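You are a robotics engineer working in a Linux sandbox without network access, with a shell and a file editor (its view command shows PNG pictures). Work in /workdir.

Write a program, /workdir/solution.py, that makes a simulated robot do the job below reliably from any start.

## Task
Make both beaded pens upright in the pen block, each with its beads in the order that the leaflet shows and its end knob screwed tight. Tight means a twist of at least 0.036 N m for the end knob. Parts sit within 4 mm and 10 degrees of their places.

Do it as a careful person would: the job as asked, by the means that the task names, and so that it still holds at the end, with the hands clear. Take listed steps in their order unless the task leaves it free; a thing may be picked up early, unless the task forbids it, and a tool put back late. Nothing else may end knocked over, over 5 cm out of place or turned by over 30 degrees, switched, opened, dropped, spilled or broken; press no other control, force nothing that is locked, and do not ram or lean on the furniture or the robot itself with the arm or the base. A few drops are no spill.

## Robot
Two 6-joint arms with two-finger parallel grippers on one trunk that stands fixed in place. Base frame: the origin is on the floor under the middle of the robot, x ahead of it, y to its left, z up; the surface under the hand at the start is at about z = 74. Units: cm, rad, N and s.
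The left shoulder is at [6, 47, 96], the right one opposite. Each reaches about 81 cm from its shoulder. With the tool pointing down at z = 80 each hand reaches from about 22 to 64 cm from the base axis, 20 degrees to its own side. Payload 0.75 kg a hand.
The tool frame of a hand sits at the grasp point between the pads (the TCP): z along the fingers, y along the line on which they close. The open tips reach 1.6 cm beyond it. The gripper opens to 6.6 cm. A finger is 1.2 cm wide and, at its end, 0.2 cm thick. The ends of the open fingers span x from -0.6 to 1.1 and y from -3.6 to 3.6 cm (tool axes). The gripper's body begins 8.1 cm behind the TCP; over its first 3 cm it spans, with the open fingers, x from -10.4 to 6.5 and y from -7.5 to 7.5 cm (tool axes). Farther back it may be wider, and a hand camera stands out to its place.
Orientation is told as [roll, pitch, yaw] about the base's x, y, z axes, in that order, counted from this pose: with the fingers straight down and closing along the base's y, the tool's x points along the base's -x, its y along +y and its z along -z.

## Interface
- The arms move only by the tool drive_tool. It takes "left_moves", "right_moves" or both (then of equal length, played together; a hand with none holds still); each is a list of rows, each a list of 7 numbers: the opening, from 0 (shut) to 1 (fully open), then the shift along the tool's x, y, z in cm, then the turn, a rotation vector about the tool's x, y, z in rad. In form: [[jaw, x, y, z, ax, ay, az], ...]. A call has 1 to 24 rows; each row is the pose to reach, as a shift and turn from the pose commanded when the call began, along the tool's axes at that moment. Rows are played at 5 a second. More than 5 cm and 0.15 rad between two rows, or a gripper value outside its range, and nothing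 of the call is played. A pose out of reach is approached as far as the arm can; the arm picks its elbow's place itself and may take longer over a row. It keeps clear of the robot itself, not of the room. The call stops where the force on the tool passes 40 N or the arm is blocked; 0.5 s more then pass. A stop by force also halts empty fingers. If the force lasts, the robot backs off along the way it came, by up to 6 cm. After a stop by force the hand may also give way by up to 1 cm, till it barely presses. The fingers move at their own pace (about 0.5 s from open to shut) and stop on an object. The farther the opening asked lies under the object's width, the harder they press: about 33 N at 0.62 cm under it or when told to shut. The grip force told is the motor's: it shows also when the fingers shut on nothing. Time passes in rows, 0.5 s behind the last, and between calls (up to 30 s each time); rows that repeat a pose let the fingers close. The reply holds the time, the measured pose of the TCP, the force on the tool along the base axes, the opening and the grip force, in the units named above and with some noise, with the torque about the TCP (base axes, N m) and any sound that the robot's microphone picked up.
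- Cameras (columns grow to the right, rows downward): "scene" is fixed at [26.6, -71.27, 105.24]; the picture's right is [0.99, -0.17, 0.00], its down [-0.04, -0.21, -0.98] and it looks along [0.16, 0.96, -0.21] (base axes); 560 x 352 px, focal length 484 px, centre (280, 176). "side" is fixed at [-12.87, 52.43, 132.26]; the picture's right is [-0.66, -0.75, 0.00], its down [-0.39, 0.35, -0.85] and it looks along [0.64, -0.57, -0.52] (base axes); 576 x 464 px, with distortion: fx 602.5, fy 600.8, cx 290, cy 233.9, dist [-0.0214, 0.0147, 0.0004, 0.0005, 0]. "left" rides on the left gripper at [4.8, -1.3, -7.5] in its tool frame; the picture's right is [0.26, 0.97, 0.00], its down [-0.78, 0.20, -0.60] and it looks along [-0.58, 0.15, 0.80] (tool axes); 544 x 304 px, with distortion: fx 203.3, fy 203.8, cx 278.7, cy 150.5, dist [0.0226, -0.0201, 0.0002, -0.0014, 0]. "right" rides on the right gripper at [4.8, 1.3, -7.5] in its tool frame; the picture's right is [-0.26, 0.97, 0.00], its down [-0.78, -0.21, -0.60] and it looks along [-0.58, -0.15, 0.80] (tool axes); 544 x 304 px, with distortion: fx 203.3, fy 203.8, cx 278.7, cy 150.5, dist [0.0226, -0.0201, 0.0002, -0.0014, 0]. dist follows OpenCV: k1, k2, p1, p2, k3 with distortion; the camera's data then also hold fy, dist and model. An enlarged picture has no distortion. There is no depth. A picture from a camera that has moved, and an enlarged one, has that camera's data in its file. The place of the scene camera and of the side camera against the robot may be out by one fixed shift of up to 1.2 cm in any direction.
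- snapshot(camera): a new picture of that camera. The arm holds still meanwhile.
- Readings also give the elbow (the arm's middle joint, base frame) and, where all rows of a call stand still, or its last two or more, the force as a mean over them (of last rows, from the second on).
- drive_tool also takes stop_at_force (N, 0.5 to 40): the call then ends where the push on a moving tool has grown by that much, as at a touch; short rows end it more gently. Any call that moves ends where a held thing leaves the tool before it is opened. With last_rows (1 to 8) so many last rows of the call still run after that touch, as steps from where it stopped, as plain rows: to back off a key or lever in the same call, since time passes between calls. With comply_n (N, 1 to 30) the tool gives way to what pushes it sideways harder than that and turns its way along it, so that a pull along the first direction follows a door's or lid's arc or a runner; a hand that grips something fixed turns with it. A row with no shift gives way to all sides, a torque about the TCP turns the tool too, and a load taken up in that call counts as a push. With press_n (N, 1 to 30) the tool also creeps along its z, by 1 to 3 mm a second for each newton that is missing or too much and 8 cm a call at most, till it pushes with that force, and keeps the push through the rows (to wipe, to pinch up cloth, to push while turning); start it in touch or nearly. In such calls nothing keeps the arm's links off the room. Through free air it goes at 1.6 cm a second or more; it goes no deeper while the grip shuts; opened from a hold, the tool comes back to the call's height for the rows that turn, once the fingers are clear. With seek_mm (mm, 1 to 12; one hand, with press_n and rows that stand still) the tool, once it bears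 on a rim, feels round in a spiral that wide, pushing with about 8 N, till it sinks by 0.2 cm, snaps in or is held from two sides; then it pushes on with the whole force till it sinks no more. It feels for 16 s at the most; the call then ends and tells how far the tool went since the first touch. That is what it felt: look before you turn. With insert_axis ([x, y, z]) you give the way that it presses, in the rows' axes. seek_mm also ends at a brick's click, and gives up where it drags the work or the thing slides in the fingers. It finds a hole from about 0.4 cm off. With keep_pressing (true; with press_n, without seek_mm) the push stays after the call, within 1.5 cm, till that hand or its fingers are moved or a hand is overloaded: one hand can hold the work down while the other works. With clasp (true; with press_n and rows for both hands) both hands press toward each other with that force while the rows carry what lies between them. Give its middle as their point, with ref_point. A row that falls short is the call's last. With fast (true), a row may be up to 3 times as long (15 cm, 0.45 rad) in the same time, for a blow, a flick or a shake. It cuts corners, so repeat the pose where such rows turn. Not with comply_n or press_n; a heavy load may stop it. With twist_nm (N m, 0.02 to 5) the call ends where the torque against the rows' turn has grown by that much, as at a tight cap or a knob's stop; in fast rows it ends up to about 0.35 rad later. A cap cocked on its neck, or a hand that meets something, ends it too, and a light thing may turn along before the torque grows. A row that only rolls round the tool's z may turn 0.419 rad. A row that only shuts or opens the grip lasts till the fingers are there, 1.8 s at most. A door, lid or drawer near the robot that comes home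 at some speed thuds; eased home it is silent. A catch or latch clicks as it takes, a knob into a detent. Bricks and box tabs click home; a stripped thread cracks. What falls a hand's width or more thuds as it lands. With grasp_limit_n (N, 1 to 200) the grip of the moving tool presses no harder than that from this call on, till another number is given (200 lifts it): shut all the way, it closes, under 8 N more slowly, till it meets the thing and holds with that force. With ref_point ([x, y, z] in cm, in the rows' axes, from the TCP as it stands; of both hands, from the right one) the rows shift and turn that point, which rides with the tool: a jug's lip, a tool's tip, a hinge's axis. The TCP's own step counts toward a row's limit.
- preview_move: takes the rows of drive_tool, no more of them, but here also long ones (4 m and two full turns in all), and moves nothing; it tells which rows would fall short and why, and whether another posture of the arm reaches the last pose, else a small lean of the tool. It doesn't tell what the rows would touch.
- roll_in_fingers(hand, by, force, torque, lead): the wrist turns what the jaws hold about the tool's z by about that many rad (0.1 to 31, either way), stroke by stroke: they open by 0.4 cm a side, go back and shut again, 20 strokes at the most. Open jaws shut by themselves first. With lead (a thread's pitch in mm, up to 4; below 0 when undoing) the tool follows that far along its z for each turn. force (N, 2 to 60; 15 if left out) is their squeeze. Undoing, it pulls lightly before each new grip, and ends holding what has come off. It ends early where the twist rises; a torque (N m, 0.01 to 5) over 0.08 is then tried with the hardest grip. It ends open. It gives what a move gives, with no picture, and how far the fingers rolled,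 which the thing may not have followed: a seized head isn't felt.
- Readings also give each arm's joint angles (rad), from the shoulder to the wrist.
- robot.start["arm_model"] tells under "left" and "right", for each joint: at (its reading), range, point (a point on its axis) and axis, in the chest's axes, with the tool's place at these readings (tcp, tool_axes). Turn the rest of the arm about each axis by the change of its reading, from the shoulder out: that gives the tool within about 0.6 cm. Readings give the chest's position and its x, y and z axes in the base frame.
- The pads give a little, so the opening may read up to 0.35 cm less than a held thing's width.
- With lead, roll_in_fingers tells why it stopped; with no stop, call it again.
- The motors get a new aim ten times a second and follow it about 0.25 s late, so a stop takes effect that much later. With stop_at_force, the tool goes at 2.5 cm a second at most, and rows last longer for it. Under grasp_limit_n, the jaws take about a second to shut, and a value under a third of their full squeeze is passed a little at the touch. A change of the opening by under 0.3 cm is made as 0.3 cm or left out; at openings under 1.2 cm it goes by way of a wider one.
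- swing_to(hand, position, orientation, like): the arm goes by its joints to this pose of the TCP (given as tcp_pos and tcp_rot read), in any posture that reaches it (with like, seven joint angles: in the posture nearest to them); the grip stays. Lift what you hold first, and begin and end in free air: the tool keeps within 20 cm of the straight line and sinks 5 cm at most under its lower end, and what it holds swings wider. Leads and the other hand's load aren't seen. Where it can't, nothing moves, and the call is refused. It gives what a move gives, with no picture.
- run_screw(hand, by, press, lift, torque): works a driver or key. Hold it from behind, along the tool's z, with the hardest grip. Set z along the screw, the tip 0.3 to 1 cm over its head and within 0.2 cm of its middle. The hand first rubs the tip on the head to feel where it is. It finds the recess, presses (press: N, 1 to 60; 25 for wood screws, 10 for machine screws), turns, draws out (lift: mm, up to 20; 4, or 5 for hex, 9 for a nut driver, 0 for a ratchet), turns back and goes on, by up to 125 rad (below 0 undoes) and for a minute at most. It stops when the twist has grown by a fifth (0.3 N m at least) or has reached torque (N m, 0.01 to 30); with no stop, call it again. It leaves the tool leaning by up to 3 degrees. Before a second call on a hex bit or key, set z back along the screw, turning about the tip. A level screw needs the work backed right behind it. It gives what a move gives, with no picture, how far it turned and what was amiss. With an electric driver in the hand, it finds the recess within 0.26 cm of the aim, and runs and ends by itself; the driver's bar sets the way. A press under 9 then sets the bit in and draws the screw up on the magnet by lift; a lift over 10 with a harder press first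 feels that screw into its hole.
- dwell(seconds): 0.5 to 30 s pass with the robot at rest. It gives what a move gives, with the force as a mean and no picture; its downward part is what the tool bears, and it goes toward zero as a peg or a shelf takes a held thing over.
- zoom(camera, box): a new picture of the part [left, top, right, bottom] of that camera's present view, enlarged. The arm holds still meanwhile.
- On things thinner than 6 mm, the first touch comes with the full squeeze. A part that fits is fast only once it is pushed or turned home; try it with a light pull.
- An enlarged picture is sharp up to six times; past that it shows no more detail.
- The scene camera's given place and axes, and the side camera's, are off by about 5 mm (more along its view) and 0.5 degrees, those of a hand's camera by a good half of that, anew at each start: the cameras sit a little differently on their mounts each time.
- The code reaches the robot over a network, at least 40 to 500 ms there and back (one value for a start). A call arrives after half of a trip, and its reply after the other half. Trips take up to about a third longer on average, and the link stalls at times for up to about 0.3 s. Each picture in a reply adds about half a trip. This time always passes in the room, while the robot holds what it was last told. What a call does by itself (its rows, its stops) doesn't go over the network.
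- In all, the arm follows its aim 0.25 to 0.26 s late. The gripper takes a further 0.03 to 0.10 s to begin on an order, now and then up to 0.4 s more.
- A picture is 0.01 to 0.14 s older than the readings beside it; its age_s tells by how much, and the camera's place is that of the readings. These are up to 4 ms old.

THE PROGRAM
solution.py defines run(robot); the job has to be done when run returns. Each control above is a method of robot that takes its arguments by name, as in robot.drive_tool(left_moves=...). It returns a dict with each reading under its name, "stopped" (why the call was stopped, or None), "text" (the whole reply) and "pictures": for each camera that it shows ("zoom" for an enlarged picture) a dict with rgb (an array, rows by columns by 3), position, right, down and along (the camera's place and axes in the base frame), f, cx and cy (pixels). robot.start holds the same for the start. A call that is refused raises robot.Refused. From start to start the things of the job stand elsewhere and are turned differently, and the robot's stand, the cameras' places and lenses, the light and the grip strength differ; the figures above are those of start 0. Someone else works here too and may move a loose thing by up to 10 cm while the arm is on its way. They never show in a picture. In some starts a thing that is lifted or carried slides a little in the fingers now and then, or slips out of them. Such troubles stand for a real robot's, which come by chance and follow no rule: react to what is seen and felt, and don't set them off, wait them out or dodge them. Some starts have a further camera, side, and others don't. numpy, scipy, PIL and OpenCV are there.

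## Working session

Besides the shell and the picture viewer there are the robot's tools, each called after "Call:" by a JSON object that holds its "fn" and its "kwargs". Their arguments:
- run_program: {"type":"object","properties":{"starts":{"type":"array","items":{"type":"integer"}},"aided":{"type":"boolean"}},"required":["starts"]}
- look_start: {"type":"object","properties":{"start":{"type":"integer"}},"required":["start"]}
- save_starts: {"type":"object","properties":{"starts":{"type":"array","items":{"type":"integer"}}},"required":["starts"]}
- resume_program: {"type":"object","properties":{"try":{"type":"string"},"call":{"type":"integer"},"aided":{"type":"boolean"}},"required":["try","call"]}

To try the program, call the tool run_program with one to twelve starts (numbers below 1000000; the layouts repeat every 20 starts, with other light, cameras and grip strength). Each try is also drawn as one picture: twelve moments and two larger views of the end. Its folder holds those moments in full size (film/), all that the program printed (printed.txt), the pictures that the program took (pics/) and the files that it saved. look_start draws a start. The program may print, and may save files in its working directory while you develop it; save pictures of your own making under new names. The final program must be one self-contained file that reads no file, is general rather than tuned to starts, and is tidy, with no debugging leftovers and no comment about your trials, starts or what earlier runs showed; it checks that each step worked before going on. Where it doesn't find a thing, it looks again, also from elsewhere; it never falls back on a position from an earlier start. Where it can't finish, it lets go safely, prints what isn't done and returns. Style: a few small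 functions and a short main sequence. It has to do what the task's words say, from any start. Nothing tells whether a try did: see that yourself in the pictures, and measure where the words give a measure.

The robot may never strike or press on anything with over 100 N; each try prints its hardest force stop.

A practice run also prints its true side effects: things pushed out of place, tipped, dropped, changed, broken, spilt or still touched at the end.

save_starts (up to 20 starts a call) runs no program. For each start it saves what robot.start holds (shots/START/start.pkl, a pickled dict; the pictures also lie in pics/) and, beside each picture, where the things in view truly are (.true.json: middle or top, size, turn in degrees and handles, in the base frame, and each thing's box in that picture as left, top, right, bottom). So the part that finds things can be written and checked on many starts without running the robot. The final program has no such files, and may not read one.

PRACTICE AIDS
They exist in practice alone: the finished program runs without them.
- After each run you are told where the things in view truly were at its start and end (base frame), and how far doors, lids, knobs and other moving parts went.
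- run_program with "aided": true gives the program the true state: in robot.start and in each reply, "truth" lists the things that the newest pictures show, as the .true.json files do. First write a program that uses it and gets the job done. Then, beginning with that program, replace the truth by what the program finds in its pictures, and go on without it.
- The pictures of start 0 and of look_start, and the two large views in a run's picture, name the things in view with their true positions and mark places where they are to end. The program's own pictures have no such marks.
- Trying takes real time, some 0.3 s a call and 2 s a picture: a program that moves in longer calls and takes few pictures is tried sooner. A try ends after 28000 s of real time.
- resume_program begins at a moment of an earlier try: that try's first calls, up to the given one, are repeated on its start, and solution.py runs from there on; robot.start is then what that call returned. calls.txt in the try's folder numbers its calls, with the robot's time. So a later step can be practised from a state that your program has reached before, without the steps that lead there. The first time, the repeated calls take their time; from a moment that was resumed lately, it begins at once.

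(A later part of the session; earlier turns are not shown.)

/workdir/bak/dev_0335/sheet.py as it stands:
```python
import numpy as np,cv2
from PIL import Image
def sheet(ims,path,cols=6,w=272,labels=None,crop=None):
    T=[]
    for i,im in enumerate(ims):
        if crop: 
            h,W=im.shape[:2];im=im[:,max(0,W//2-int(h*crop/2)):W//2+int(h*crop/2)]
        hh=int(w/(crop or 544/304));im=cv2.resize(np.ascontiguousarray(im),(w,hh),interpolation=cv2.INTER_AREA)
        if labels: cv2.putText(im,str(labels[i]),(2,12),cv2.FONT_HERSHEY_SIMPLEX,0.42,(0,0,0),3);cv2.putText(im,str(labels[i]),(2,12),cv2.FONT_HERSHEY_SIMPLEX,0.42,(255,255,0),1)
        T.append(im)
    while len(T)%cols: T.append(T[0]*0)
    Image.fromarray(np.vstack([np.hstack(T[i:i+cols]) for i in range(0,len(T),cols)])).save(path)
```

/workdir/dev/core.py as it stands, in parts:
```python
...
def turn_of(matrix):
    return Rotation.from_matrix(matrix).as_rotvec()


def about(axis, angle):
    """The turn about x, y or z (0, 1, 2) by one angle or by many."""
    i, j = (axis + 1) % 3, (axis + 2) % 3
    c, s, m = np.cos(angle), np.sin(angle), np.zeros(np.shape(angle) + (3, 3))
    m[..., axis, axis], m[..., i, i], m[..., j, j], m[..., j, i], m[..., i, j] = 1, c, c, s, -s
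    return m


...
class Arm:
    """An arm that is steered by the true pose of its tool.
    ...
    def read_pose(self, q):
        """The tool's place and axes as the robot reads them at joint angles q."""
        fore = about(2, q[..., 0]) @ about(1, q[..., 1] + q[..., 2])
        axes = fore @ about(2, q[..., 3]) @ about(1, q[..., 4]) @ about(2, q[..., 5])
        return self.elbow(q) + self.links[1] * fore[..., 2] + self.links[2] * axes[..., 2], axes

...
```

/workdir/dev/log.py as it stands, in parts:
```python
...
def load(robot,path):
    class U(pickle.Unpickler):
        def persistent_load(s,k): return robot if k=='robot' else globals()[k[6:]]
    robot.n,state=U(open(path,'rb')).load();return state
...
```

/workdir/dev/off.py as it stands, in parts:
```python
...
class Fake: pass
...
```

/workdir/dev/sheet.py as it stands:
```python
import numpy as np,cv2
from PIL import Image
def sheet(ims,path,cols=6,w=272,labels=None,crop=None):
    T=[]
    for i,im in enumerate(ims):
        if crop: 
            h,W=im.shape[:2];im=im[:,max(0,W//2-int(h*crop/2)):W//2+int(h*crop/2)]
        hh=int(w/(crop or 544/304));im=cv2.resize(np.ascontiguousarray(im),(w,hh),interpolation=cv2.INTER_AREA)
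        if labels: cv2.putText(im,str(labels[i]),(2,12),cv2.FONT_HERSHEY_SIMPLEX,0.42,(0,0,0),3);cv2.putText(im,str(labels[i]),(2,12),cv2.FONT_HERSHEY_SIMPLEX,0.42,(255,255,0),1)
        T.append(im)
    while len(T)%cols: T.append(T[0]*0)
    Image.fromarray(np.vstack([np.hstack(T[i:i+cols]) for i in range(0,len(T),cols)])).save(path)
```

```bash
cd /workdir; cat > dev/an4.py <<'EOF'
import os;os.environ['PARTS']='core'
exec(open('/workdir/dev/off.py').read())
run=sys.argv[1];s=int(run.split('start')[1])
rb=Fake();rb.start=pickle.load(open(f'/workdir/shots/{s}/start.pkl','rb'));arm=Arm(rb,'left')
D=pickle.load(open(f'/workdir/runs/{run}/noise.pkl','rb'))
def tau(d):
    p,A=arm.read_pose(d['q']+1e-5*np.eye(7,6,-1));Jv=(p[1:]-p[0])/1e-5/100;Jw=turn_of(A[1:]@A[0].T)/1e-5
    return Jv@d['F']+Jw@d['M']
last=D[0]
a,b=int(sys.argv[2]),int(sys.argv[3])
for k,d in enumerate(D):
    if a<=k<b: print(f"{d['name']:10s}",'lag',' '.join('%5.1f'%x for x in (d['aim']-d['q'])[:5]*1e3),' dq',' '.join('%5.1f'%x for x in (d['q']-last['q'])[:5]*1e3),' tau',' '.join('%5.2f'%x for x in tau(d)[:5]))
    last=d
EOF
dev/py dev/an4.py 036_start0 0 109
```

```text
zero       lag  -0.5 -32.1  14.7  -7.0 -11.5  dq   0.0   0.0   0.0   0.0   0.0  tau  0.46 -1.12 -4.52  0.10 -3.75
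zero       lag  -0.4 -31.1  13.8  -6.9 -11.0  dq  -0.1  -1.0   1.0  -0.0  -0.4  tau  0.33 -0.88 -3.87  0.09 -3.24
zero       lag  -0.6 -31.1  14.4  -7.0 -10.4  dq   0.2   0.0  -0.7   0.1  -0.7  tau -0.11 -0.29 -3.31 -0.06 -2.98
roll0.1    lag  -0.4 -30.4  14.6 -10.0 -10.5  dq  -0.2  -0.7  -0.2   3.0   0.1  tau  0.23  0.83 -1.07 -0.03 -1.46
roll0.1    lag  -0.7 -28.8  13.6  -7.0 -14.3  dq   0.3  -1.6   1.0  -2.9   3.8  tau -0.04  1.61  0.16  0.05 -0.56
roll0.1    lag  -0.2 -28.6  14.7  -7.9 -13.4  dq  -0.5  -0.2  -1.1   0.9  -1.0  tau -0.36  1.61  0.71 -0.11 -0.06
roll0.1    lag  -0.1 -27.8  14.1  -6.9 -11.8  dq  -0.1  -0.8   0.6  -1.0  -1.5  tau  0.20  1.81  0.82  0.13 -0.16
roll0.1    lag  -0.4 -26.7   8.1  -8.0  -9.3  dq   0.3  -1.1   6.0   1.1  -2.5  tau -0.25 -0.20 -2.18 -0.09 -1.98
roll0.1    lag  -0.6 -26.2   8.2  -5.0  -9.4  dq   0.2  -0.5  -0.2  -3.0   0.1  tau  0.66  0.71 -1.05  0.27 -1.39
roll0.1    lag   0.4 -25.5   8.4  -8.0  -8.7  dq  -1.0  -0.6  -0.1   3.0  -0.8  tau  0.29  1.80  0.98  0.15  0.05
roll0.1    lag   1.4 -25.0   8.7  -9.7  -8.6  dq  -1.0  -0.6  -0.3   1.7  -0.1  tau  0.18  1.71  1.17  0.00  0.20
roll0.1    lag   1.4 -25.4  15.8  -9.7 -15.3  dq   0.0   0.4  -7.1  -0.0   6.7  tau  0.04  2.43  2.65 -0.08  1.33
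roll0.1    lag   1.5 -24.6  12.2  -7.7  -8.4  dq  -0.1  -0.8   3.6  -2.0  -6.9  tau -0.25  0.06 -1.72 -0.01 -1.64
roll0.01   lag   1.2 -24.1  11.6  -7.8  -7.2  dq   0.3  -0.5   0.6   0.1  -1.2  tau -0.03 -1.27 -3.63 -0.09 -2.79
roll0.01   lag   1.7 -23.5  11.2  -6.6  -7.9  dq  -0.6  -0.6   0.4  -1.2   0.7  tau -0.15  0.60 -0.78 -0.08 -1.13
roll0.01   lag   1.5 -22.2   5.1  -6.7  -4.6  dq   0.2  -1.2   6.1   0.1  -3.3  tau -0.15 -1.18 -4.14 -0.09 -3.32
roll0.01   lag   1.5 -22.2   7.2  -6.7 -10.6  dq  -0.0  -0.1  -2.0  -0.0   6.0  tau  0.01  2.33  2.54  0.09  1.27
roll0.01   lag   1.6 -21.6   7.5  -6.7  -9.5  dq  -0.1  -0.6  -0.4  -0.0  -1.1  tau  0.21 -0.21 -1.36  0.11 -1.08
roll0.01   lag   1.6 -21.2   7.6  -6.7  -9.6  dq   0.0  -0.4  -0.1  -0.0   0.1  tau  0.13  0.12 -0.97  0.11 -0.88
roll0.01   lag   1.3 -21.0   7.9  -6.7  -8.9  dq   0.3  -0.2  -0.3   0.1  -0.6  tau -0.46 -0.41 -1.61 -0.12 -1.30
roll0.01   lag   1.3 -20.5   8.0  -6.7  -9.0  dq   0.0  -0.4  -0.1  -0.0   0.1  tau -0.05  0.56 -0.92  0.03 -1.10
roll0.01   lag   1.2 -20.3   8.6  -6.8  -8.5  dq   0.1  -0.2  -0.6   0.0  -0.5  tau -0.91  1.88  1.93 -0.21  0.98
roll0.01   lag   0.6 -19.9   8.9  -4.9  -8.4  dq   0.6  -0.4  -0.3  -1.8  -0.1  tau  0.21  0.86 -0.03  0.05 -0.41
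roll0.002  lag   0.6 -18.8   8.7  -4.9  -8.3  dq  -0.0  -1.1   0.2   0.0  -0.2  tau -0.19 -0.23 -2.26 -0.01 -2.00
roll0.002  lag   0.4 -18.7   8.7  -5.0  -8.3  dq   0.2  -0.1  -0.0   0.1   0.0  tau -0.23 -0.54 -2.65  0.02 -2.20
roll0.002  lag   0.3 -18.2   8.1  -5.0  -8.1  dq   0.1  -0.5   0.6   0.0  -0.2  tau -0.24 -0.91 -2.46 -0.02 -1.84
roll0.002  lag   0.3 -17.9   7.3  -5.0  -7.0  dq  -0.0  -0.3   0.8   0.0  -1.1  tau -0.48 -0.35 -1.80 -0.10 -1.46
roll0.002  lag   0.2 -17.2   6.8  -5.1  -6.9  dq   0.1  -0.7   0.5   0.0  -0.1  tau -0.16 -0.47 -1.82 -0.03 -1.45
roll0.002  lag   0.1 -16.5   5.7  -5.1  -6.4  dq   0.1  -0.7   1.1   0.0  -0.6  tau -0.23  0.32 -1.14 -0.06 -1.16
roll0.002  lag   0.1 -16.8   6.1  -5.1  -7.8  dq  -0.0   0.3  -0.3   0.0   1.5  tau  0.46  1.57  0.87  0.19  0.10
roll0.002  lag  -0.1 -16.5   6.3  -4.9  -7.7  dq   0.2  -0.3  -0.3  -0.2  -0.1  tau -0.28  1.32  0.50 -0.03 -0.16
roll0.002  lag  -0.3 -16.2   6.7  -4.9  -7.4  dq   0.2  -0.3  -0.4   0.1  -0.3  tau -0.06  0.31  0.06  0.00 -0.12
roll0.002  lag  -0.3 -16.0   7.1  -4.9  -7.1  dq   0.0  -0.2  -0.4  -0.0  -0.3  tau  0.05  2.72  3.03  0.02  1.59
sh0.0005   lag   0.2 -15.1   7.7  -4.8  -7.8  dq  -0.5  -0.4  -0.5  -0.1   0.7  tau -0.03  1.46  1.92  0.01  1.15
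sh0.0005   lag   0.2 -15.6   8.9  -4.8  -8.6  dq   0.0   0.0  -1.2  -0.0   0.8  tau -0.32  2.03  2.78 -0.06  1.67
sh0.0005   lag  -0.1 -15.5  10.4  -4.9  -8.9  dq   0.3   0.4  -1.5   0.1   0.3  tau -0.00  2.13  2.70  0.00  1.56
sh0.0005   lag  -0.1 -15.6   9.9  -4.9  -8.6  dq  -0.0  -0.4   0.4   0.0  -0.3  tau -0.23 -1.34 -2.66 -0.08 -1.84
sh0.0005   lag  -0.1 -15.1   9.9  -4.9  -8.6  dq   0.0   0.0   0.0   0.0   0.0  tau  0.14  0.50  0.40  0.07  0.16
sh0.0005   lag  -0.2 -15.4  10.2  -4.9  -8.5  dq   0.1  -0.2  -0.2   0.0  -0.1  tau -0.13  0.03  0.15 -0.05  0.12
sh0.0005   lag  -0.2 -14.8  10.2  -4.9  -8.5  dq   0.0  -0.1  -0.0  -0.0   0.0  tau -0.23  0.03  0.07 -0.08  0.04
sh0.0005   lag  -0.2 -15.1  10.2  -4.9  -8.5  dq   0.0  -0.1  -0.0  -0.0   0.0  tau  0.03  0.65  0.33  0.04  0.03
sh0.0005   lag  -0.1 -14.4  10.8  -4.9  -8.1  dq  -0.1  -0.2  -0.6  -0.0  -0.5  tau  0.07  0.60  0.42  0.03  0.18
sh0.0005   lag  -0.1 -14.5   9.7  -4.9  -7.3  dq  -0.0  -0.4   1.1   0.0  -0.8  tau  0.22 -1.30 -2.62  0.06 -1.81
sh0.002    lag  -0.3 -13.1   7.3  -4.9  -3.5  dq   0.2   0.6   2.5   0.1  -3.8  tau  0.08 -1.51 -2.95  0.02 -2.04
sh0.002    lag  -0.3 -15.1   7.3  -4.9  -3.5  dq   0.0   0.0   0.0   0.0   0.0  tau  0.14 -0.02 -0.25  0.05 -0.24
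sh0.002    lag  -0.3 -12.8   5.7  -4.9  -1.2  dq  -0.0  -0.3   1.5  -0.0  -2.3  tau -0.24 -1.80 -3.22 -0.03 -2.15
sh0.002    lag  -0.2 -14.4   8.8  -4.9  -6.3  dq  -0.1  -0.4  -3.1  -0.0   5.1  tau  0.09  1.59  2.67  0.00  1.77
sh0.002    lag  -0.1 -12.2   8.7  -4.9  -6.5  dq  -0.1  -0.2   0.1  -0.0   0.2  tau  0.54 -0.81 -1.41  0.15 -0.88
sh0.002    lag  -0.1 -14.2   8.7  -4.9  -6.5  dq   0.0   0.0   0.0   0.0   0.0  tau  0.01 -0.61 -1.28  0.03 -0.99
sh0.002    lag  -0.1 -11.8   7.0  -4.9  -3.9  dq  -0.0  -0.4   1.7   0.0  -2.6  tau  0.55 -1.47 -2.61  0.16 -1.73
sh0.002    lag   0.0 -14.2   7.8  -4.8  -4.4  dq  -0.1   0.4  -0.8  -0.0   0.5  tau -0.60  1.02  1.12 -0.17  0.54
sh0.002    lag   0.0 -11.8   6.8  -4.8  -4.1  dq  -0.0  -0.4   0.9   0.0  -0.4  tau -0.14 -0.91 -2.07 -0.07 -1.49
sh0.002    lag   0.0 -13.7   5.4  -4.8  -3.6  dq  -0.0  -0.2   1.4  -0.0  -0.5  tau -0.20 -1.81 -3.34 -0.02 -2.29
sh0.006    lag   0.2  -7.7   3.6  -4.8  -3.3  dq  -0.2   0.0   1.8  -0.1  -0.2  tau -0.32 -0.33 -0.20 -0.07 -0.02
sh0.006    lag   0.1 -13.5   4.0  -4.8  -4.1  dq   0.1  -0.2  -0.3   0.0   0.8  tau -0.29  1.58  2.14 -0.12  1.21
sh0.006    lag   0.1  -7.7  14.6  -7.8 -17.3  dq   0.0   0.3 -10.7   3.0  13.2  tau  0.30  1.55  4.17  0.03  3.22
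sh0.006    lag   0.1 -13.8  14.6  -7.8 -13.3  dq   0.0   0.1   0.0   0.0  -4.0  tau -0.21 -0.59 -0.45 -0.11 -0.06
sh0.006    lag  -0.2  -8.0   8.7  -7.9  -3.1  dq   0.3   0.2   5.9   0.1 -10.2  tau -0.28 -2.47 -3.00 -0.12 -1.66
sh0.006    lag  -0.0 -14.4   9.9  -7.8 -11.2  dq  -0.2   0.4  -1.2  -0.1   8.0  tau -0.25  1.83  2.41 -0.12  1.43
sh0.006    lag  -0.1  -8.3  10.3  -4.9  -8.8  dq   0.1  -0.1  -0.4  -3.0  -2.3  tau  0.12  0.68  1.70  0.10  1.19
sh0.006    lag  -0.2 -14.2  10.7  -4.9 -10.5  dq   0.1  -0.1  -0.4   0.0   1.7  tau  0.24  0.61  1.17  0.02  0.89
sh0.006    lag  -1.1  -8.9  14.2  -1.2 -13.7  dq   0.9   0.7  -3.5  -3.7   3.2  tau -0.17  1.93  4.16  0.05  3.01
sh0.006    lag  -1.1 -14.9  14.5  -1.2 -13.3  dq   0.0  -0.0  -0.4  -0.0  -0.3  tau  0.14  1.20  1.90 -0.00  1.28
slow       lag  -1.2  -9.1  12.1  -5.2 -13.6  dq   0.1   0.2   2.4   4.0   0.3  tau  0.11  2.76  4.54 -0.02  3.00
slow       lag  -0.1 -15.2  14.4  -6.9 -10.4  dq  -1.1   0.1  -2.2   1.7  -3.2  tau -0.13 -1.42 -2.96 -0.06 -2.12
slow       lag  -0.0  -9.4   9.9  -9.8 -11.7  dq  -0.1   0.2   4.5   3.0   1.3  tau -0.22  2.24  4.44 -0.10  3.15
slow       lag  -0.1 -15.1   6.9  -6.9  -8.9  dq   0.1  -0.4   3.0  -3.0  -2.8  tau -0.04  0.44  0.50  0.06  0.23
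slow       lag  -0.2  -8.7   6.3  -7.2  -5.7  dq   0.1  -0.4   0.6   0.3  -3.2  tau -0.07 -0.73 -0.55 -0.09 -0.07
slow       lag  -0.1 -14.8   7.1  -7.1  -8.8  dq  -0.1   0.1  -0.9  -0.0   3.1  tau  0.21  0.63  0.62  0.01  0.28
slow       lag   0.5  -8.7   7.6  -8.0  -3.4  dq  -0.6  -0.1  -0.4   0.8  -5.4  tau  0.25 -1.52 -2.35  0.02 -1.45
slow       lag   0.5 -14.4   7.0  -8.0  -5.0  dq  -0.0  -0.2   0.5  -0.0   1.6  tau  0.15  1.51  1.52  0.03  0.66
down       lag   0.5 -14.3   7.1  -8.0  -5.1  dq   0.0  -0.1  -0.0  -0.0   0.0  tau  0.04  0.77  0.93 -0.02  0.44
down       lag   0.6 -12.5   8.3  -8.0  -6.8  dq  -0.1   0.2  -1.2  -0.0   1.7  tau -0.04  1.28  1.80 -0.03  1.03
down       lag   0.6 -10.5   8.3  -8.0  -6.8  dq   0.0   0.0   0.0   0.0   0.0  tau  0.43  0.60  0.71  0.08  0.40
down       lag   0.6  -8.4   7.5  -8.0  -3.6  dq   0.0  -0.1   0.8   0.0  -3.2  tau -0.07 -0.80 -1.46 -0.08 -0.90
down       lag   0.3  -6.6   6.8  -8.0  -7.2  dq   0.3   0.2   0.7   0.1   3.5  tau -0.42  0.35  0.95 -0.03  0.69
down       lag   0.4  -4.7   6.9  -8.0  -7.0  dq  -0.1   0.1  -0.1  -0.0  -0.2  tau -0.36  0.60  2.27 -0.04  1.90
down       lag   0.4  -3.0   0.3  -8.0   0.5  dq  -0.0   0.3   6.6  -0.0  -7.5  tau -0.14 -2.24 -2.72  0.02 -1.47
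down       lag   0.6  -3.2   6.4  -8.0 -14.3  dq  -0.2   2.2  -6.1  -0.1  14.8  tau  0.07  2.14  4.44  0.08  3.19
down       lag   0.6  -3.6   8.4  -8.0 -14.1  dq   0.0   2.4  -2.0   0.0  -0.3  tau -0.70  1.84  4.09 -0.15  3.05
down       lag   0.6  -2.0   8.7  -8.0 -13.7  dq   0.0   0.4  -0.2   0.0  -0.4  tau  0.47 -0.89  0.49  0.17  1.00
down       lag   0.7  -0.4   8.4  -7.9 -10.7  dq  -0.1   0.4   0.2  -0.0  -3.0  tau -0.09 -1.28 -0.46  0.01  0.25
down       lag   0.4   1.3   7.6  -8.0  -9.3  dq   0.3   0.3   0.8   0.1  -1.4  tau -0.26 -0.54  0.72 -0.04  1.08
down       lag   0.5   2.1   1.5  -8.0  -8.4  dq  -0.1   1.1   6.1  -0.0  -0.9  tau  0.14  0.74  2.47  0.08  1.97
down       lag   0.5   3.9   1.3  -8.0  -6.5  dq   0.0   0.3   0.3   0.0  -1.9  tau  0.00 -1.14 -0.34  0.02  0.28
j3         lag   0.5   3.0   1.6  -8.0  -6.7  dq   0.0   0.8  -0.3  -0.0   0.2  tau  0.03 -0.48  0.17  0.04  0.46
j3         lag   0.7   2.5   1.6  -6.9  -6.5  dq  -0.2   0.5  -0.0   1.9  -0.3  tau  0.62 -1.48 -0.56  0.13  0.23
j3         lag   0.6   2.6   0.6  -4.0  -5.5  dq   0.1  -0.0   1.0   0.0  -1.0  tau  0.69 -0.77 -0.01  0.15  0.45
j3         lag   0.6   0.5   1.3  -1.0  -4.8  dq   0.0   2.1  -0.7   0.0  -0.7  tau  0.32  0.43  2.52  0.08  2.17
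j3         lag   0.4   0.2  -2.3  -5.0   1.8  dq   0.2   0.3   3.6   7.0  -6.6  tau  0.66  0.98  2.35  0.12  1.68
j3         lag   0.4  -0.3  -1.6  -8.0   1.9  dq   0.0   0.5  -0.8   0.0  -0.0  tau  0.13  0.94  2.42  0.00  1.78
j3         lag   0.6  -1.0  -0.8  -6.0  -3.1  dq  -0.2   0.7  -0.7  -5.0   5.0  tau -0.02  0.13  1.28  0.09  1.09
j3         lag   0.6  -1.2  -0.9  -9.0  -3.1  dq   0.0   0.1   0.0  -0.0  -0.0  tau -0.64  0.14  1.10 -0.12  0.92
j3         lag   0.6  -1.5  -0.1 -12.0  -5.1  dq  -0.0   0.3  -0.8  -0.0   2.0  tau  0.61  1.56  3.76  0.25  2.76
j3         lag   0.7  -1.8  -0.0 -14.9  -4.9  dq  -0.1   0.2  -0.1  -0.0  -0.2  tau -0.22 -0.32  0.46 -0.06  0.67
j3         lag   0.6  -1.9  -1.7  -8.9   2.4  dq   0.1   0.1   1.7  -9.0  -7.3  tau -0.13 -1.81 -2.77  0.00 -1.71
j3         lag   0.7  -2.2  -2.0 -11.9   2.3  dq  -0.1   0.3   0.2  -0.0   0.1  tau  0.37 -0.63 -0.60  0.12 -0.22
j4         lag   0.9  -2.1  -1.3  -4.9  -3.6  dq  -0.2  -0.0  -0.7   1.9   5.8  tau -0.02  1.67  3.75 -0.06  2.69
j4         lag   0.9  -2.1  -1.3  -4.9  -0.6  dq   0.0   0.0   0.0   0.0   0.0  tau -0.23 -1.07 -0.64 -0.07 -0.10
j4         lag   1.0  -2.3  -1.7  -6.8   2.1  dq  -0.1   0.2   0.4   2.0   0.3  tau -0.57 -0.80 -0.94 -0.20 -0.65
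j4         lag   0.8  -2.5  -1.7  -6.9   4.3  dq   0.2   0.2  -0.0   0.1   0.9  tau -0.04 -0.11  0.32 -0.05  0.23
j4         lag   0.7  -3.5  -1.7  -6.9   7.6  dq   0.1   0.9   0.1   0.0  -0.4  tau  0.40 -1.03 -0.70  0.06 -0.28
j4         lag   0.7  -3.6  -1.8  -6.9   4.7  dq  -0.0   0.1   0.0   0.0  -0.0  tau -0.03  0.39  1.73 -0.04  1.36
j4         lag   0.7  -4.1   1.3  -6.9  -4.1  dq  -0.0   0.5  -3.1  -0.0   5.7  tau  0.09  1.41  3.73 -0.04  2.82
j4         lag   0.8  -4.2   6.9  -6.9 -11.3  dq  -0.1   0.2  -5.6  -0.0   4.2  tau -0.16  1.88  4.22 -0.10  3.11
j4         lag   0.7  -4.5   8.2  -6.9  -6.8  dq   0.1   0.2  -1.4   0.0  -7.4  tau  0.93 -1.13 -0.66  0.17 -0.03
j4         lag   0.7  -4.8   8.2  -6.9  -9.8  dq  -0.0   0.3   0.1   0.0  -0.1  tau  0.64 -1.17 -0.65  0.12 -0.02
j4         lag   0.8  -5.0   8.3  -6.9 -12.6  dq  -0.1   0.2  -0.1  -0.0  -0.2  tau  0.08  0.51  1.61 -0.04  1.34
j4         lag   0.9  -5.4   8.4  -6.9  -8.3  dq  -0.1   0.4  -0.1  -0.0  -7.3  tau  0.16 -1.01 -0.49 -0.01  0.10
```

```bash
cd /workdir; cat > dev/an4.py <<'EOF'
import os;os.environ['PARTS']='core'
exec(open('/workdir/dev/off.py').read())
run=sys.argv[1];s=int(run.split('start')[1])
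rb=Fake();rb.start=pickle.load(open(f'/workdir/shots/{s}/start.pkl','rb'));arm=Arm(rb,'left')
D=pickle.load(open(f'/workdir/runs/{run}/noise.pkl','rb'))
last=D[0]
a,b=int(sys.argv[2]),int(sys.argv[3])
print(D[a]['q'],arm.crank)
f=lambda v,m='%5.1f':' '.join(m%x for x in v)
for k,d in enumerate(D):
    Z=about(2,d['q'][0])
    if a<=k<b: print(f"{d['name']:9s}",'lag',f((d['aim']-d['q'])[:5]*1e3),' dq',f((d['q']-last['q'])[:5]*1e3),' dx',f((arm.read_pose(d['q'])[0]-arm.read_pose(last['q'])[0])@Z*10,'%4.1f'),' F',f(d['F']@Z),'M',f(d['M']@Z,'%5.2f'))
    last=d
EOF
dev/py dev/an4.py 036_start0 109 195
```

```text
[-0.88  0.54  1.15 -0.01  1.45  0.  ] 0.19577446429726536
zero      lag  -4.1  -2.0  12.4  -5.6  -4.3  dq -83.9 -182.5 276.6  -6.0 360.4  dx -125.2 -54.2 -7.1  F   1.3  -0.8   3.5 M  0.05  0.27  0.00
zero      lag  -4.0  -2.8  12.0  -5.5  -4.2  dq  -0.1   0.8   0.3  -0.0  -0.1  dx -0.1 -0.1 -0.5  F   1.5  -0.6   3.2 M  0.06  0.21  0.00
zero      lag  -3.9  -2.8  10.7  -5.5  -3.6  dq  -0.0   0.0   1.3  -0.0  -0.6  dx -0.2 -0.0 -0.4  F   0.5  -0.7   3.4 M  0.05  0.20  0.00
roll0.1   lag  -3.8  -3.4  10.5  -5.5  -3.5  dq  -0.1   0.6   0.3  -0.0  -0.1  dx -0.1 -0.1 -0.4  F  -2.7  -0.2   1.7 M  0.01 -0.05  0.00
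roll0.1   lag  -3.8  -3.9  10.6  -5.4  -3.6  dq   0.0   0.5  -0.2  -0.0   0.1  dx  0.0 -0.0 -0.2  F  -2.7   0.4   1.3 M  0.02 -0.07 -0.03
roll0.1   lag  -3.8  -4.1  10.3  -5.4  -3.8  dq  -0.0   0.2   0.4  -0.0   0.2  dx -0.1 -0.0 -0.2  F  -5.9   0.3   0.5 M  0.01 -0.25 -0.01
roll0.1   lag  -4.1  -3.8   9.8  -5.6  -4.4  dq   0.3  -0.3   0.4   0.1   0.5  dx -0.2  0.2 -0.0  F  -2.0  -0.0   0.9 M  0.04 -0.02 -0.04
roll0.1   lag  -1.2  -4.6   8.4  -8.0  -3.5  dq  -2.9   0.7   1.4   2.4  -0.9  dx -0.2 -1.0 -0.8  F  -6.8   0.4  -0.6 M  0.05 -0.25 -0.01
roll0.1   lag  -0.6  -5.0   8.4  -7.8  -8.3  dq  -0.6   0.4   0.0  -0.2   4.8  dx -1.0 -0.4 -0.2  F  -9.3   0.5  -2.5 M  0.04 -0.27  0.04
roll0.1   lag   0.3  -5.5   7.2  -5.8  -2.2  dq  -0.9   0.5   1.2  -2.0  -6.0  dx  0.9 -0.8 -0.6  F   1.5   0.3   1.8 M  0.06  0.06 -0.01
roll0.1   lag   0.4  -5.4   6.7  -9.7  -5.7  dq  -0.2  -0.1   0.5   3.9   3.5  dx -0.8  0.7 -0.1  F  -6.8  -0.1  -1.1 M  0.05 -0.25 -0.04
roll0.1   lag   0.8  -5.4   3.1  -9.6  -0.3  dq  -0.3   0.1   3.6  -0.1  -5.4  dx  0.2 -0.2 -1.1  F   8.1  -0.1   1.8 M  0.05  0.13  0.00
roll0.1   lag   0.1  -5.0   1.9  -5.9  -3.9  dq   0.7  -0.5   1.2  -3.7   3.5  dx -1.0 -0.4 -0.1  F  -0.2  -1.0   1.7 M  0.07  0.28 -0.05
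roll0.01  lag   0.2  -5.2   2.0  -5.9  -3.7  dq  -0.1   0.3  -0.1  -0.0  -0.2  dx  0.1 -0.1 -0.1  F  -0.6   0.6   1.2 M  0.04  0.21 -0.03
roll0.01  lag   0.1  -5.9   3.1  -5.9  -4.1  dq   0.0   0.6  -1.1   0.0   0.5  dx  0.2  0.0  0.0  F  -4.3   1.4  -0.6 M  0.05  0.19 -0.04
roll0.01  lag   0.2  -5.1   1.4  -5.8  -0.3  dq  -0.1  -0.8   1.7  -0.0  -3.8  dx  0.4 -0.0 -0.1  F   7.1   0.3   2.4 M  0.08  0.28 -0.01
roll0.01  lag   0.6  -5.0   0.6  -9.7  -0.9  dq  -0.4  -0.0   0.7   3.8   0.6  dx -0.3  0.5 -0.2  F   3.6   0.5   1.3 M  0.02  0.12 -0.01
roll0.01  lag   0.8  -5.1   0.5  -9.6  -1.0  dq  -0.1   0.1   0.2  -0.1   0.1  dx -0.1 -0.1 -0.1  F   4.0   0.2   2.0 M  0.05  0.20 -0.01
roll0.01  lag   0.8  -5.3   0.4  -9.6  -1.0  dq  -0.0   0.2   0.0   0.0  -0.1  dx -0.0  0.0 -0.1  F   4.3  -0.0   1.9 M  0.04  0.22  0.00
roll0.01  lag   0.1  -5.3   0.4  -7.9  -1.0  dq   0.7   0.0   0.0  -1.7   0.0  dx  0.0 -0.0  0.0  F  -0.7  -0.6  -1.2 M  0.05  0.04 -0.01
roll0.01  lag   0.1  -5.1   0.5  -7.9  -1.0  dq   0.0  -0.2  -0.0  -0.0   0.1  dx  0.0 -0.0  0.1  F  -2.0  -0.3   0.2 M  0.08  0.05 -0.04
roll0.01  lag   0.1  -5.3   0.7  -7.9  -0.7  dq   0.0   0.2  -0.3   0.0  -0.3  dx  0.1  0.0  0.0  F  -1.2   0.6   0.1 M  0.05  0.05 -0.01
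roll0.01  lag   0.1  -5.3   0.7  -7.9  -0.7  dq   0.0   0.0   0.0   0.0   0.0  dx  0.0  0.0  0.0  F  -1.2  -0.8   0.4 M  0.08  0.06  0.03
roll0.002 lag   0.1  -5.5   0.7  -7.9  -0.6  dq  -0.0   0.2   0.0   0.0  -0.1  dx -0.0  0.0 -0.1  F   2.8   0.8   0.6 M  0.05  0.12 -0.04
roll0.002 lag   0.2  -5.4   0.6  -7.8  -0.8  dq  -0.1  -0.1   0.1  -0.1   0.1  dx -0.1 -0.1 -0.0  F   3.3  -0.6   0.9 M  0.07  0.13  0.02
roll0.002 lag   0.2  -5.6   0.5  -7.8  -0.7  dq  -0.0   0.2   0.0   0.0  -0.1  dx -0.0  0.0 -0.1  F   1.7  -0.1   0.7 M  0.02  0.07 -0.01
roll0.002 lag   0.3  -5.2   0.0  -7.8  -0.5  dq  -0.1  -0.3   0.5  -0.1  -0.2  dx -0.1 -0.1 -0.0  F   2.9  -0.3   0.4 M  0.07  0.13 -0.03
roll0.002 lag   0.3  -4.8  -0.8  -7.8   0.6  dq  -0.0  -0.4   0.8   0.0  -1.1  dx  0.0 -0.0 -0.0  F   1.7   0.7   0.6 M  0.03  0.08  0.01
roll0.002 lag   0.5  -4.9  -0.9  -7.7   0.5  dq  -0.1   0.1   0.2  -0.1   0.1  dx -0.1 -0.1 -0.1  F   1.5   0.6   0.6 M  0.03  0.12  0.00
roll0.002 lag   0.5  -4.9  -0.9  -7.7   0.5  dq   0.0   0.0   0.0   0.0   0.0  dx  0.0  0.0  0.0  F   1.4  -0.9   0.4 M  0.03  0.11  0.01
roll0.002 lag   0.5  -4.9  -0.9  -7.7   0.5  dq   0.0   0.0   0.0   0.0   0.0  dx  0.0  0.0  0.0  F   1.9   0.1   0.4 M  0.02  0.09  0.03
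roll0.002 lag   0.5  -4.9  -0.9  -7.7   0.5  dq   0.0   0.0   0.0   0.0   0.0  dx  0.0  0.0  0.0  F   1.1  -0.8   0.3 M  0.02  0.04  0.01
roll0.002 lag   0.5  -4.7  -1.4  -7.7   1.0  dq  -0.0  -0.2   0.5   0.0  -0.5  dx -0.0  0.0 -0.1  F   2.8  -0.0   1.7 M  0.04  0.14  0.04
sh0.0005  lag   0.4  -4.1  -1.6  -7.8   0.9  dq   0.1  -0.1   0.1   0.0   0.2  dx -0.1  0.1 -0.0  F   2.1   0.6   0.3 M  0.01  0.11  0.05
sh0.0005  lag   0.5  -5.0  -1.0  -7.7   1.5  dq  -0.2   0.3  -0.6  -0.1  -0.7  dx  0.3 -0.1  0.0  F   1.2   0.0   1.6 M  0.06  0.18 -0.01
sh0.0005  lag   0.6  -4.2  -1.9  -7.7   3.4  dq  -0.1  -0.3   0.8  -0.0  -1.9  dx  0.2 -0.0 -0.1  F   5.6  -0.6   1.0 M  0.03  0.26  0.02
sh0.0005  lag   0.5  -4.8  -2.0  -7.7   3.2  dq   0.1   0.1   0.2   0.0   0.1  dx -0.1  0.1 -0.1  F   1.1   0.2   0.1 M  0.04  0.02  0.03
sh0.0005  lag   0.5  -4.3  -2.4  -7.7   3.0  dq  -0.0   0.0   0.3  -0.0   0.3  dx -0.1 -0.0 -0.1  F   6.4  -0.2   1.3 M  0.00  0.18 -0.05
sh0.0005  lag   0.4  -4.4  -3.4  -7.7   3.6  dq   0.1  -0.4   1.0   0.0  -0.6  dx -0.1  0.1 -0.1  F   6.0   0.4   1.6 M  0.05  0.18  0.02
sh0.0005  lag   0.4  -4.2  -3.5  -7.7   3.7  dq  -0.0   0.3   0.1   0.0  -0.1  dx -0.0  0.0 -0.2  F   5.7   1.3   1.9 M  0.03  0.17  0.00
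sh0.0005  lag   0.6  -4.7  -3.6  -7.7   3.6  dq  -0.1  -0.1   0.1  -0.1   0.1  dx -0.1 -0.1 -0.0  F   1.6   0.4  -0.5 M -0.01 -0.04 -0.03
sh0.0005  lag   0.6  -4.2  -3.6  -7.7   3.6  dq   0.0   0.0   0.0   0.0   0.0  dx  0.0  0.0  0.0  F   1.5   0.2   0.6 M  0.02 -0.03 -0.05
sh0.0005  lag   0.6  -4.5  -3.5  -7.7   3.5  dq   0.0  -0.2  -0.0  -0.0   0.1  dx  0.0 -0.0  0.1  F  -3.9   0.1  -2.1 M  0.01 -0.16  0.02
sh0.002   lag   0.7  -2.4  -3.3  -7.7   3.7  dq  -0.1  -0.1  -0.2  -0.0  -0.1  dx  0.1 -0.1  0.1  F  -2.1   0.2  -0.4 M  0.04  0.00  0.02
sh0.002   lag   0.5  -4.5  -3.2  -7.7   3.8  dq   0.1   0.1  -0.1   0.1  -0.1  dx  0.1  0.1  0.0  F  -2.6   0.7  -0.2 M  0.04  0.05 -0.02
sh0.002   lag   0.5  -2.5  -3.2  -7.7   3.8  dq   0.0   0.0   0.0   0.0   0.0  dx  0.0  0.0  0.0  F  -0.4   0.8   1.4 M  0.02  0.18  0.00
sh0.002   lag   0.7  -4.6  -3.1  -7.7   4.0  dq  -0.1   0.1  -0.1  -0.0  -0.2  dx  0.1 -0.1  0.0  F  -2.8  -0.6  -0.2 M  0.05 -0.04  0.03
sh0.002   lag   0.5  -2.6  -2.9  -7.7   4.1  dq   0.1   0.1  -0.1   0.1  -0.1  dx  0.1  0.1  0.0  F  -3.4  -1.1   0.3 M  0.03 -0.04 -0.02
sh0.002   lag   0.7  -4.7  -3.1  -7.7   4.0  dq  -0.1   0.1   0.2  -0.1   0.1  dx -0.1 -0.1 -0.1  F   7.4   0.4   2.1 M  0.01  0.16  0.01
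sh0.002   lag   0.7  -2.3  -4.2  -7.7   4.9  dq  -0.0  -0.4   1.1  -0.0  -0.9  dx -0.1 -0.0 -0.1  F   6.3  -0.2   2.4 M  0.02  0.18 -0.02
sh0.002   lag   0.7  -4.0  -5.4  -7.6   5.4  dq  -0.0  -0.3   1.2  -0.0  -0.6  dx -0.2 -0.0 -0.2  F   6.2   0.1   1.3 M -0.00  0.17  0.00
sh0.002   lag   0.7  -2.0  -5.4  -7.6   5.4  dq   0.0   0.0   0.0   0.0   0.0  dx  0.0  0.0  0.0  F  -1.1  -0.5  -0.6 M  0.03  0.05 -0.01
sh0.002   lag   0.7  -4.0  -5.4  -7.6   5.4  dq   0.0   0.0   0.0   0.0   0.0  dx  0.0  0.0  0.0  F  -1.6  -0.2  -0.1 M -0.00  0.01 -0.02
sh0.006   lag   0.7  -1.7  -2.2 -11.6  -2.5  dq  -0.0   3.7  -3.1   4.0   7.9  dx -0.9  0.8 -0.9  F -13.8  -0.9  -1.7 M  0.04 -0.27 -0.05
sh0.006   lag   0.9  -7.8  -1.1 -11.6  -3.2  dq  -0.1   0.0  -1.1  -0.0   0.8  dx  0.1 -0.1  0.3  F  -7.3   0.3  -1.8 M  0.04 -0.17 -0.03
sh0.006   lag   1.1  -1.8  -0.3 -11.5  -0.4  dq  -0.2   0.1  -0.8  -0.1  -2.8  dx  0.8 -0.1  0.2  F  -0.4   0.1   0.6 M  0.08  0.18 -0.02
sh0.006   lag   1.2  -7.6  -0.7 -11.4  -0.9  dq  -0.2  -0.2   0.4  -0.1   0.5  dx -0.2 -0.1 -0.0  F  -3.1  -0.0  -2.3 M  0.03 -0.25 -0.03
sh0.006   lag   0.5  -1.8  -0.4  -9.7  -0.6  dq   0.7   0.2  -0.3  -1.7  -0.3  dx  0.1 -0.0  0.0  F  -1.3  -0.1   2.2 M  0.06  0.24  0.00
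sh0.006   lag   0.8  -8.3   0.8  -9.6  -5.2  dq  -0.2   0.5  -1.2  -0.1   4.6  dx -0.6 -0.1  0.1  F  -9.8  -0.9  -2.6 M  0.03 -0.26 -0.05
sh0.006   lag   1.0  -2.2   1.0  -9.5  -4.0  dq  -0.2  -0.1  -0.2  -0.1  -1.2  dx  0.3 -0.1  0.1  F  -2.1  -0.8   1.4 M  0.05  0.25 -0.02
sh0.006   lag   0.8  -8.3   1.1  -9.6  -3.9  dq   0.1   0.1  -0.1   0.1  -0.1  dx  0.1  0.1  0.0  F   0.7  -0.6   0.5 M  0.03  0.01 -0.02
sh0.006   lag   0.3  -1.4  -0.6  -9.8   1.1  dq   0.6  -0.8   1.7   0.2  -5.0  dx  0.6  0.3 -0.1  F   7.1  -0.2   3.2 M  0.05  0.25 -0.03
sh0.006   lag   0.3  -7.6  -0.4  -9.8  -0.7  dq  -0.0   0.1  -0.2  -0.0   1.7  dx -0.3 -0.0  0.0  F  -0.1  -0.9  -0.6 M  0.08 -0.26  0.01
slow      lag   1.7  -2.1  -0.9  -9.2   1.1  dq  -1.4   0.5   0.5  -0.5  -1.8  dx  0.2 -0.8 -0.4  F   4.2  -0.5   1.9 M  0.02  0.24  0.03
slow      lag   1.6  -8.3  -0.9  -9.3  -0.7  dq   0.1   0.2  -0.0   0.0   1.9  dx -0.4  0.0 -0.1  F   3.4  -0.3   0.3 M  0.06 -0.07  0.00
slow      lag   1.8  -2.2  -1.0  -9.2  -0.8  dq  -0.1  -0.1   0.1  -0.1   0.1  dx -0.1 -0.1 -0.0  F   3.6   0.4   1.4 M  0.03  0.24 -0.02
slow      lag   1.8  -8.3  -0.2  -9.2  -4.1  dq  -0.1   0.1  -0.8  -0.0   3.3  dx -0.5 -0.0  0.2  F  -2.2  -0.4  -2.1 M  0.01 -0.18 -0.02
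slow      lag   1.9  -1.8  -1.7  -9.2   0.1  dq  -0.0  -0.5   1.5  -0.0  -4.2  dx  0.5 -0.0 -0.2  F   5.8  -0.2   1.5 M -0.00  0.26  0.01
slow      lag   2.0  -7.8  -1.1  -9.1  -3.5  dq  -0.1  -0.1  -0.5  -0.0   3.6  dx -0.6 -0.1  0.2  F  -3.2  -1.0  -1.0 M  0.04 -0.22 -0.02
slow      lag   1.9  -1.5  -1.6  -9.2  -0.0  dq   0.1  -0.3   0.4   0.0  -3.5  dx  0.6  0.1 -0.0  F  -1.3  -0.3  -0.3 M  0.01  0.09 -0.02
slow      lag   2.1  -8.0  -0.1  -9.1  -4.2  dq  -0.2   0.5  -1.5  -0.1   4.2  dx -0.5 -0.1  0.2  F  -7.8   0.9  -2.9 M  0.01 -0.25  0.00
down      lag   2.0  -8.0   0.7  -9.1  -4.4  dq   0.0   0.0  -0.8   0.0   0.2  dx  0.1  0.0  0.2  F  -7.0   0.1  -3.4 M  0.05 -0.24  0.02
down      lag   1.9  -5.9   0.9  -9.2  -4.3  dq   0.1  -0.1  -0.2   0.1  -0.1  dx  0.1  0.1  0.1  F  -1.4  -0.4  -0.3 M  0.04  0.11 -0.02
down      lag   1.9  -4.1   1.1  -9.2  -4.0  dq   0.0   0.1  -0.3   0.0  -0.3  dx  0.1  0.0  0.0  F   0.4   0.7   2.5 M  0.00  0.24  0.00
down      lag   1.2  -1.8  -0.0  -9.4  -0.2  dq   0.7  -0.3   1.1   0.3  -3.7  dx  0.5  0.4 -0.2  F   2.2   0.8   2.3 M  0.00  0.26 -0.02
down      lag   1.2   0.0  -0.3  -9.5   1.6  dq   0.0   0.2   0.3   0.0  -1.8  dx  0.3  0.0 -0.2  F   0.4  -1.4   2.1 M -0.01  0.27  0.02
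down      lag   1.6   0.8   0.3  -9.3  -3.1  dq  -0.4   1.2  -0.7  -0.1   4.7  dx -0.8 -0.2 -0.4  F  -9.7   0.2  -1.2 M  0.00 -0.16  0.02
down      lag   1.5   2.4   0.6  -9.3  -2.7  dq   0.0   0.3  -0.2   0.0  -0.4  dx  0.1  0.0 -0.1  F  -6.7  -1.2   1.1 M  0.04  0.11 -0.02
down      lag   1.5   3.8   1.0  -9.3  -2.5  dq   0.0   0.7  -0.4   0.0  -0.2  dx  0.1  0.0 -0.2  F  -4.0  -0.0   2.1 M  0.06  0.25 -0.01
down      lag   1.3   3.0   1.7  -9.4  -1.6  dq   0.2   2.7  -0.7   0.1  -0.9  dx  0.3  0.1 -1.2  F  -5.7  -1.0   0.8 M  0.05 -0.12  0.00
down      lag   1.3   4.7   1.6  -9.4  -1.5  dq  -0.0   0.3   0.1   0.0  -0.1  dx -0.0  0.0 -0.2  F  -4.6  -0.7   1.6 M  0.03  0.07  0.01
down      lag   1.2   6.6   0.8  -9.4  -0.1  dq   0.1   0.1   0.8   0.1  -1.4  dx  0.1  0.1 -0.3  F  -2.6  -0.5   2.0 M  0.05  0.26  0.04
down      lag   1.5   7.5   0.9  -9.3   2.6  dq  -0.3   1.1  -0.1  -0.1  -2.6  dx  0.5 -0.2 -0.5  F   0.9   0.3   3.1 M  0.03  0.22  0.00
down      lag   1.6   2.9   0.1  -9.3  -2.5  dq  -0.1   6.6   0.8  -0.0   5.0  dx -1.3 -0.1 -3.5  F  -8.9   0.2  -0.4 M -0.03 -0.29  0.00
down      lag   1.6   4.3   0.5  -9.3  -2.7  dq  -0.0   0.6  -0.3   0.0   0.3  dx  0.0  0.0 -0.2  F  -3.9   0.3   1.1 M -0.01  0.07  0.00
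j3        lag   1.7   4.0   0.3  -9.2  -2.8  dq  -0.1   0.3   0.2  -0.1   0.0  dx -0.1 -0.1 -0.2  F  -4.3  -0.1   1.5 M  0.01  0.07 -0.02
```

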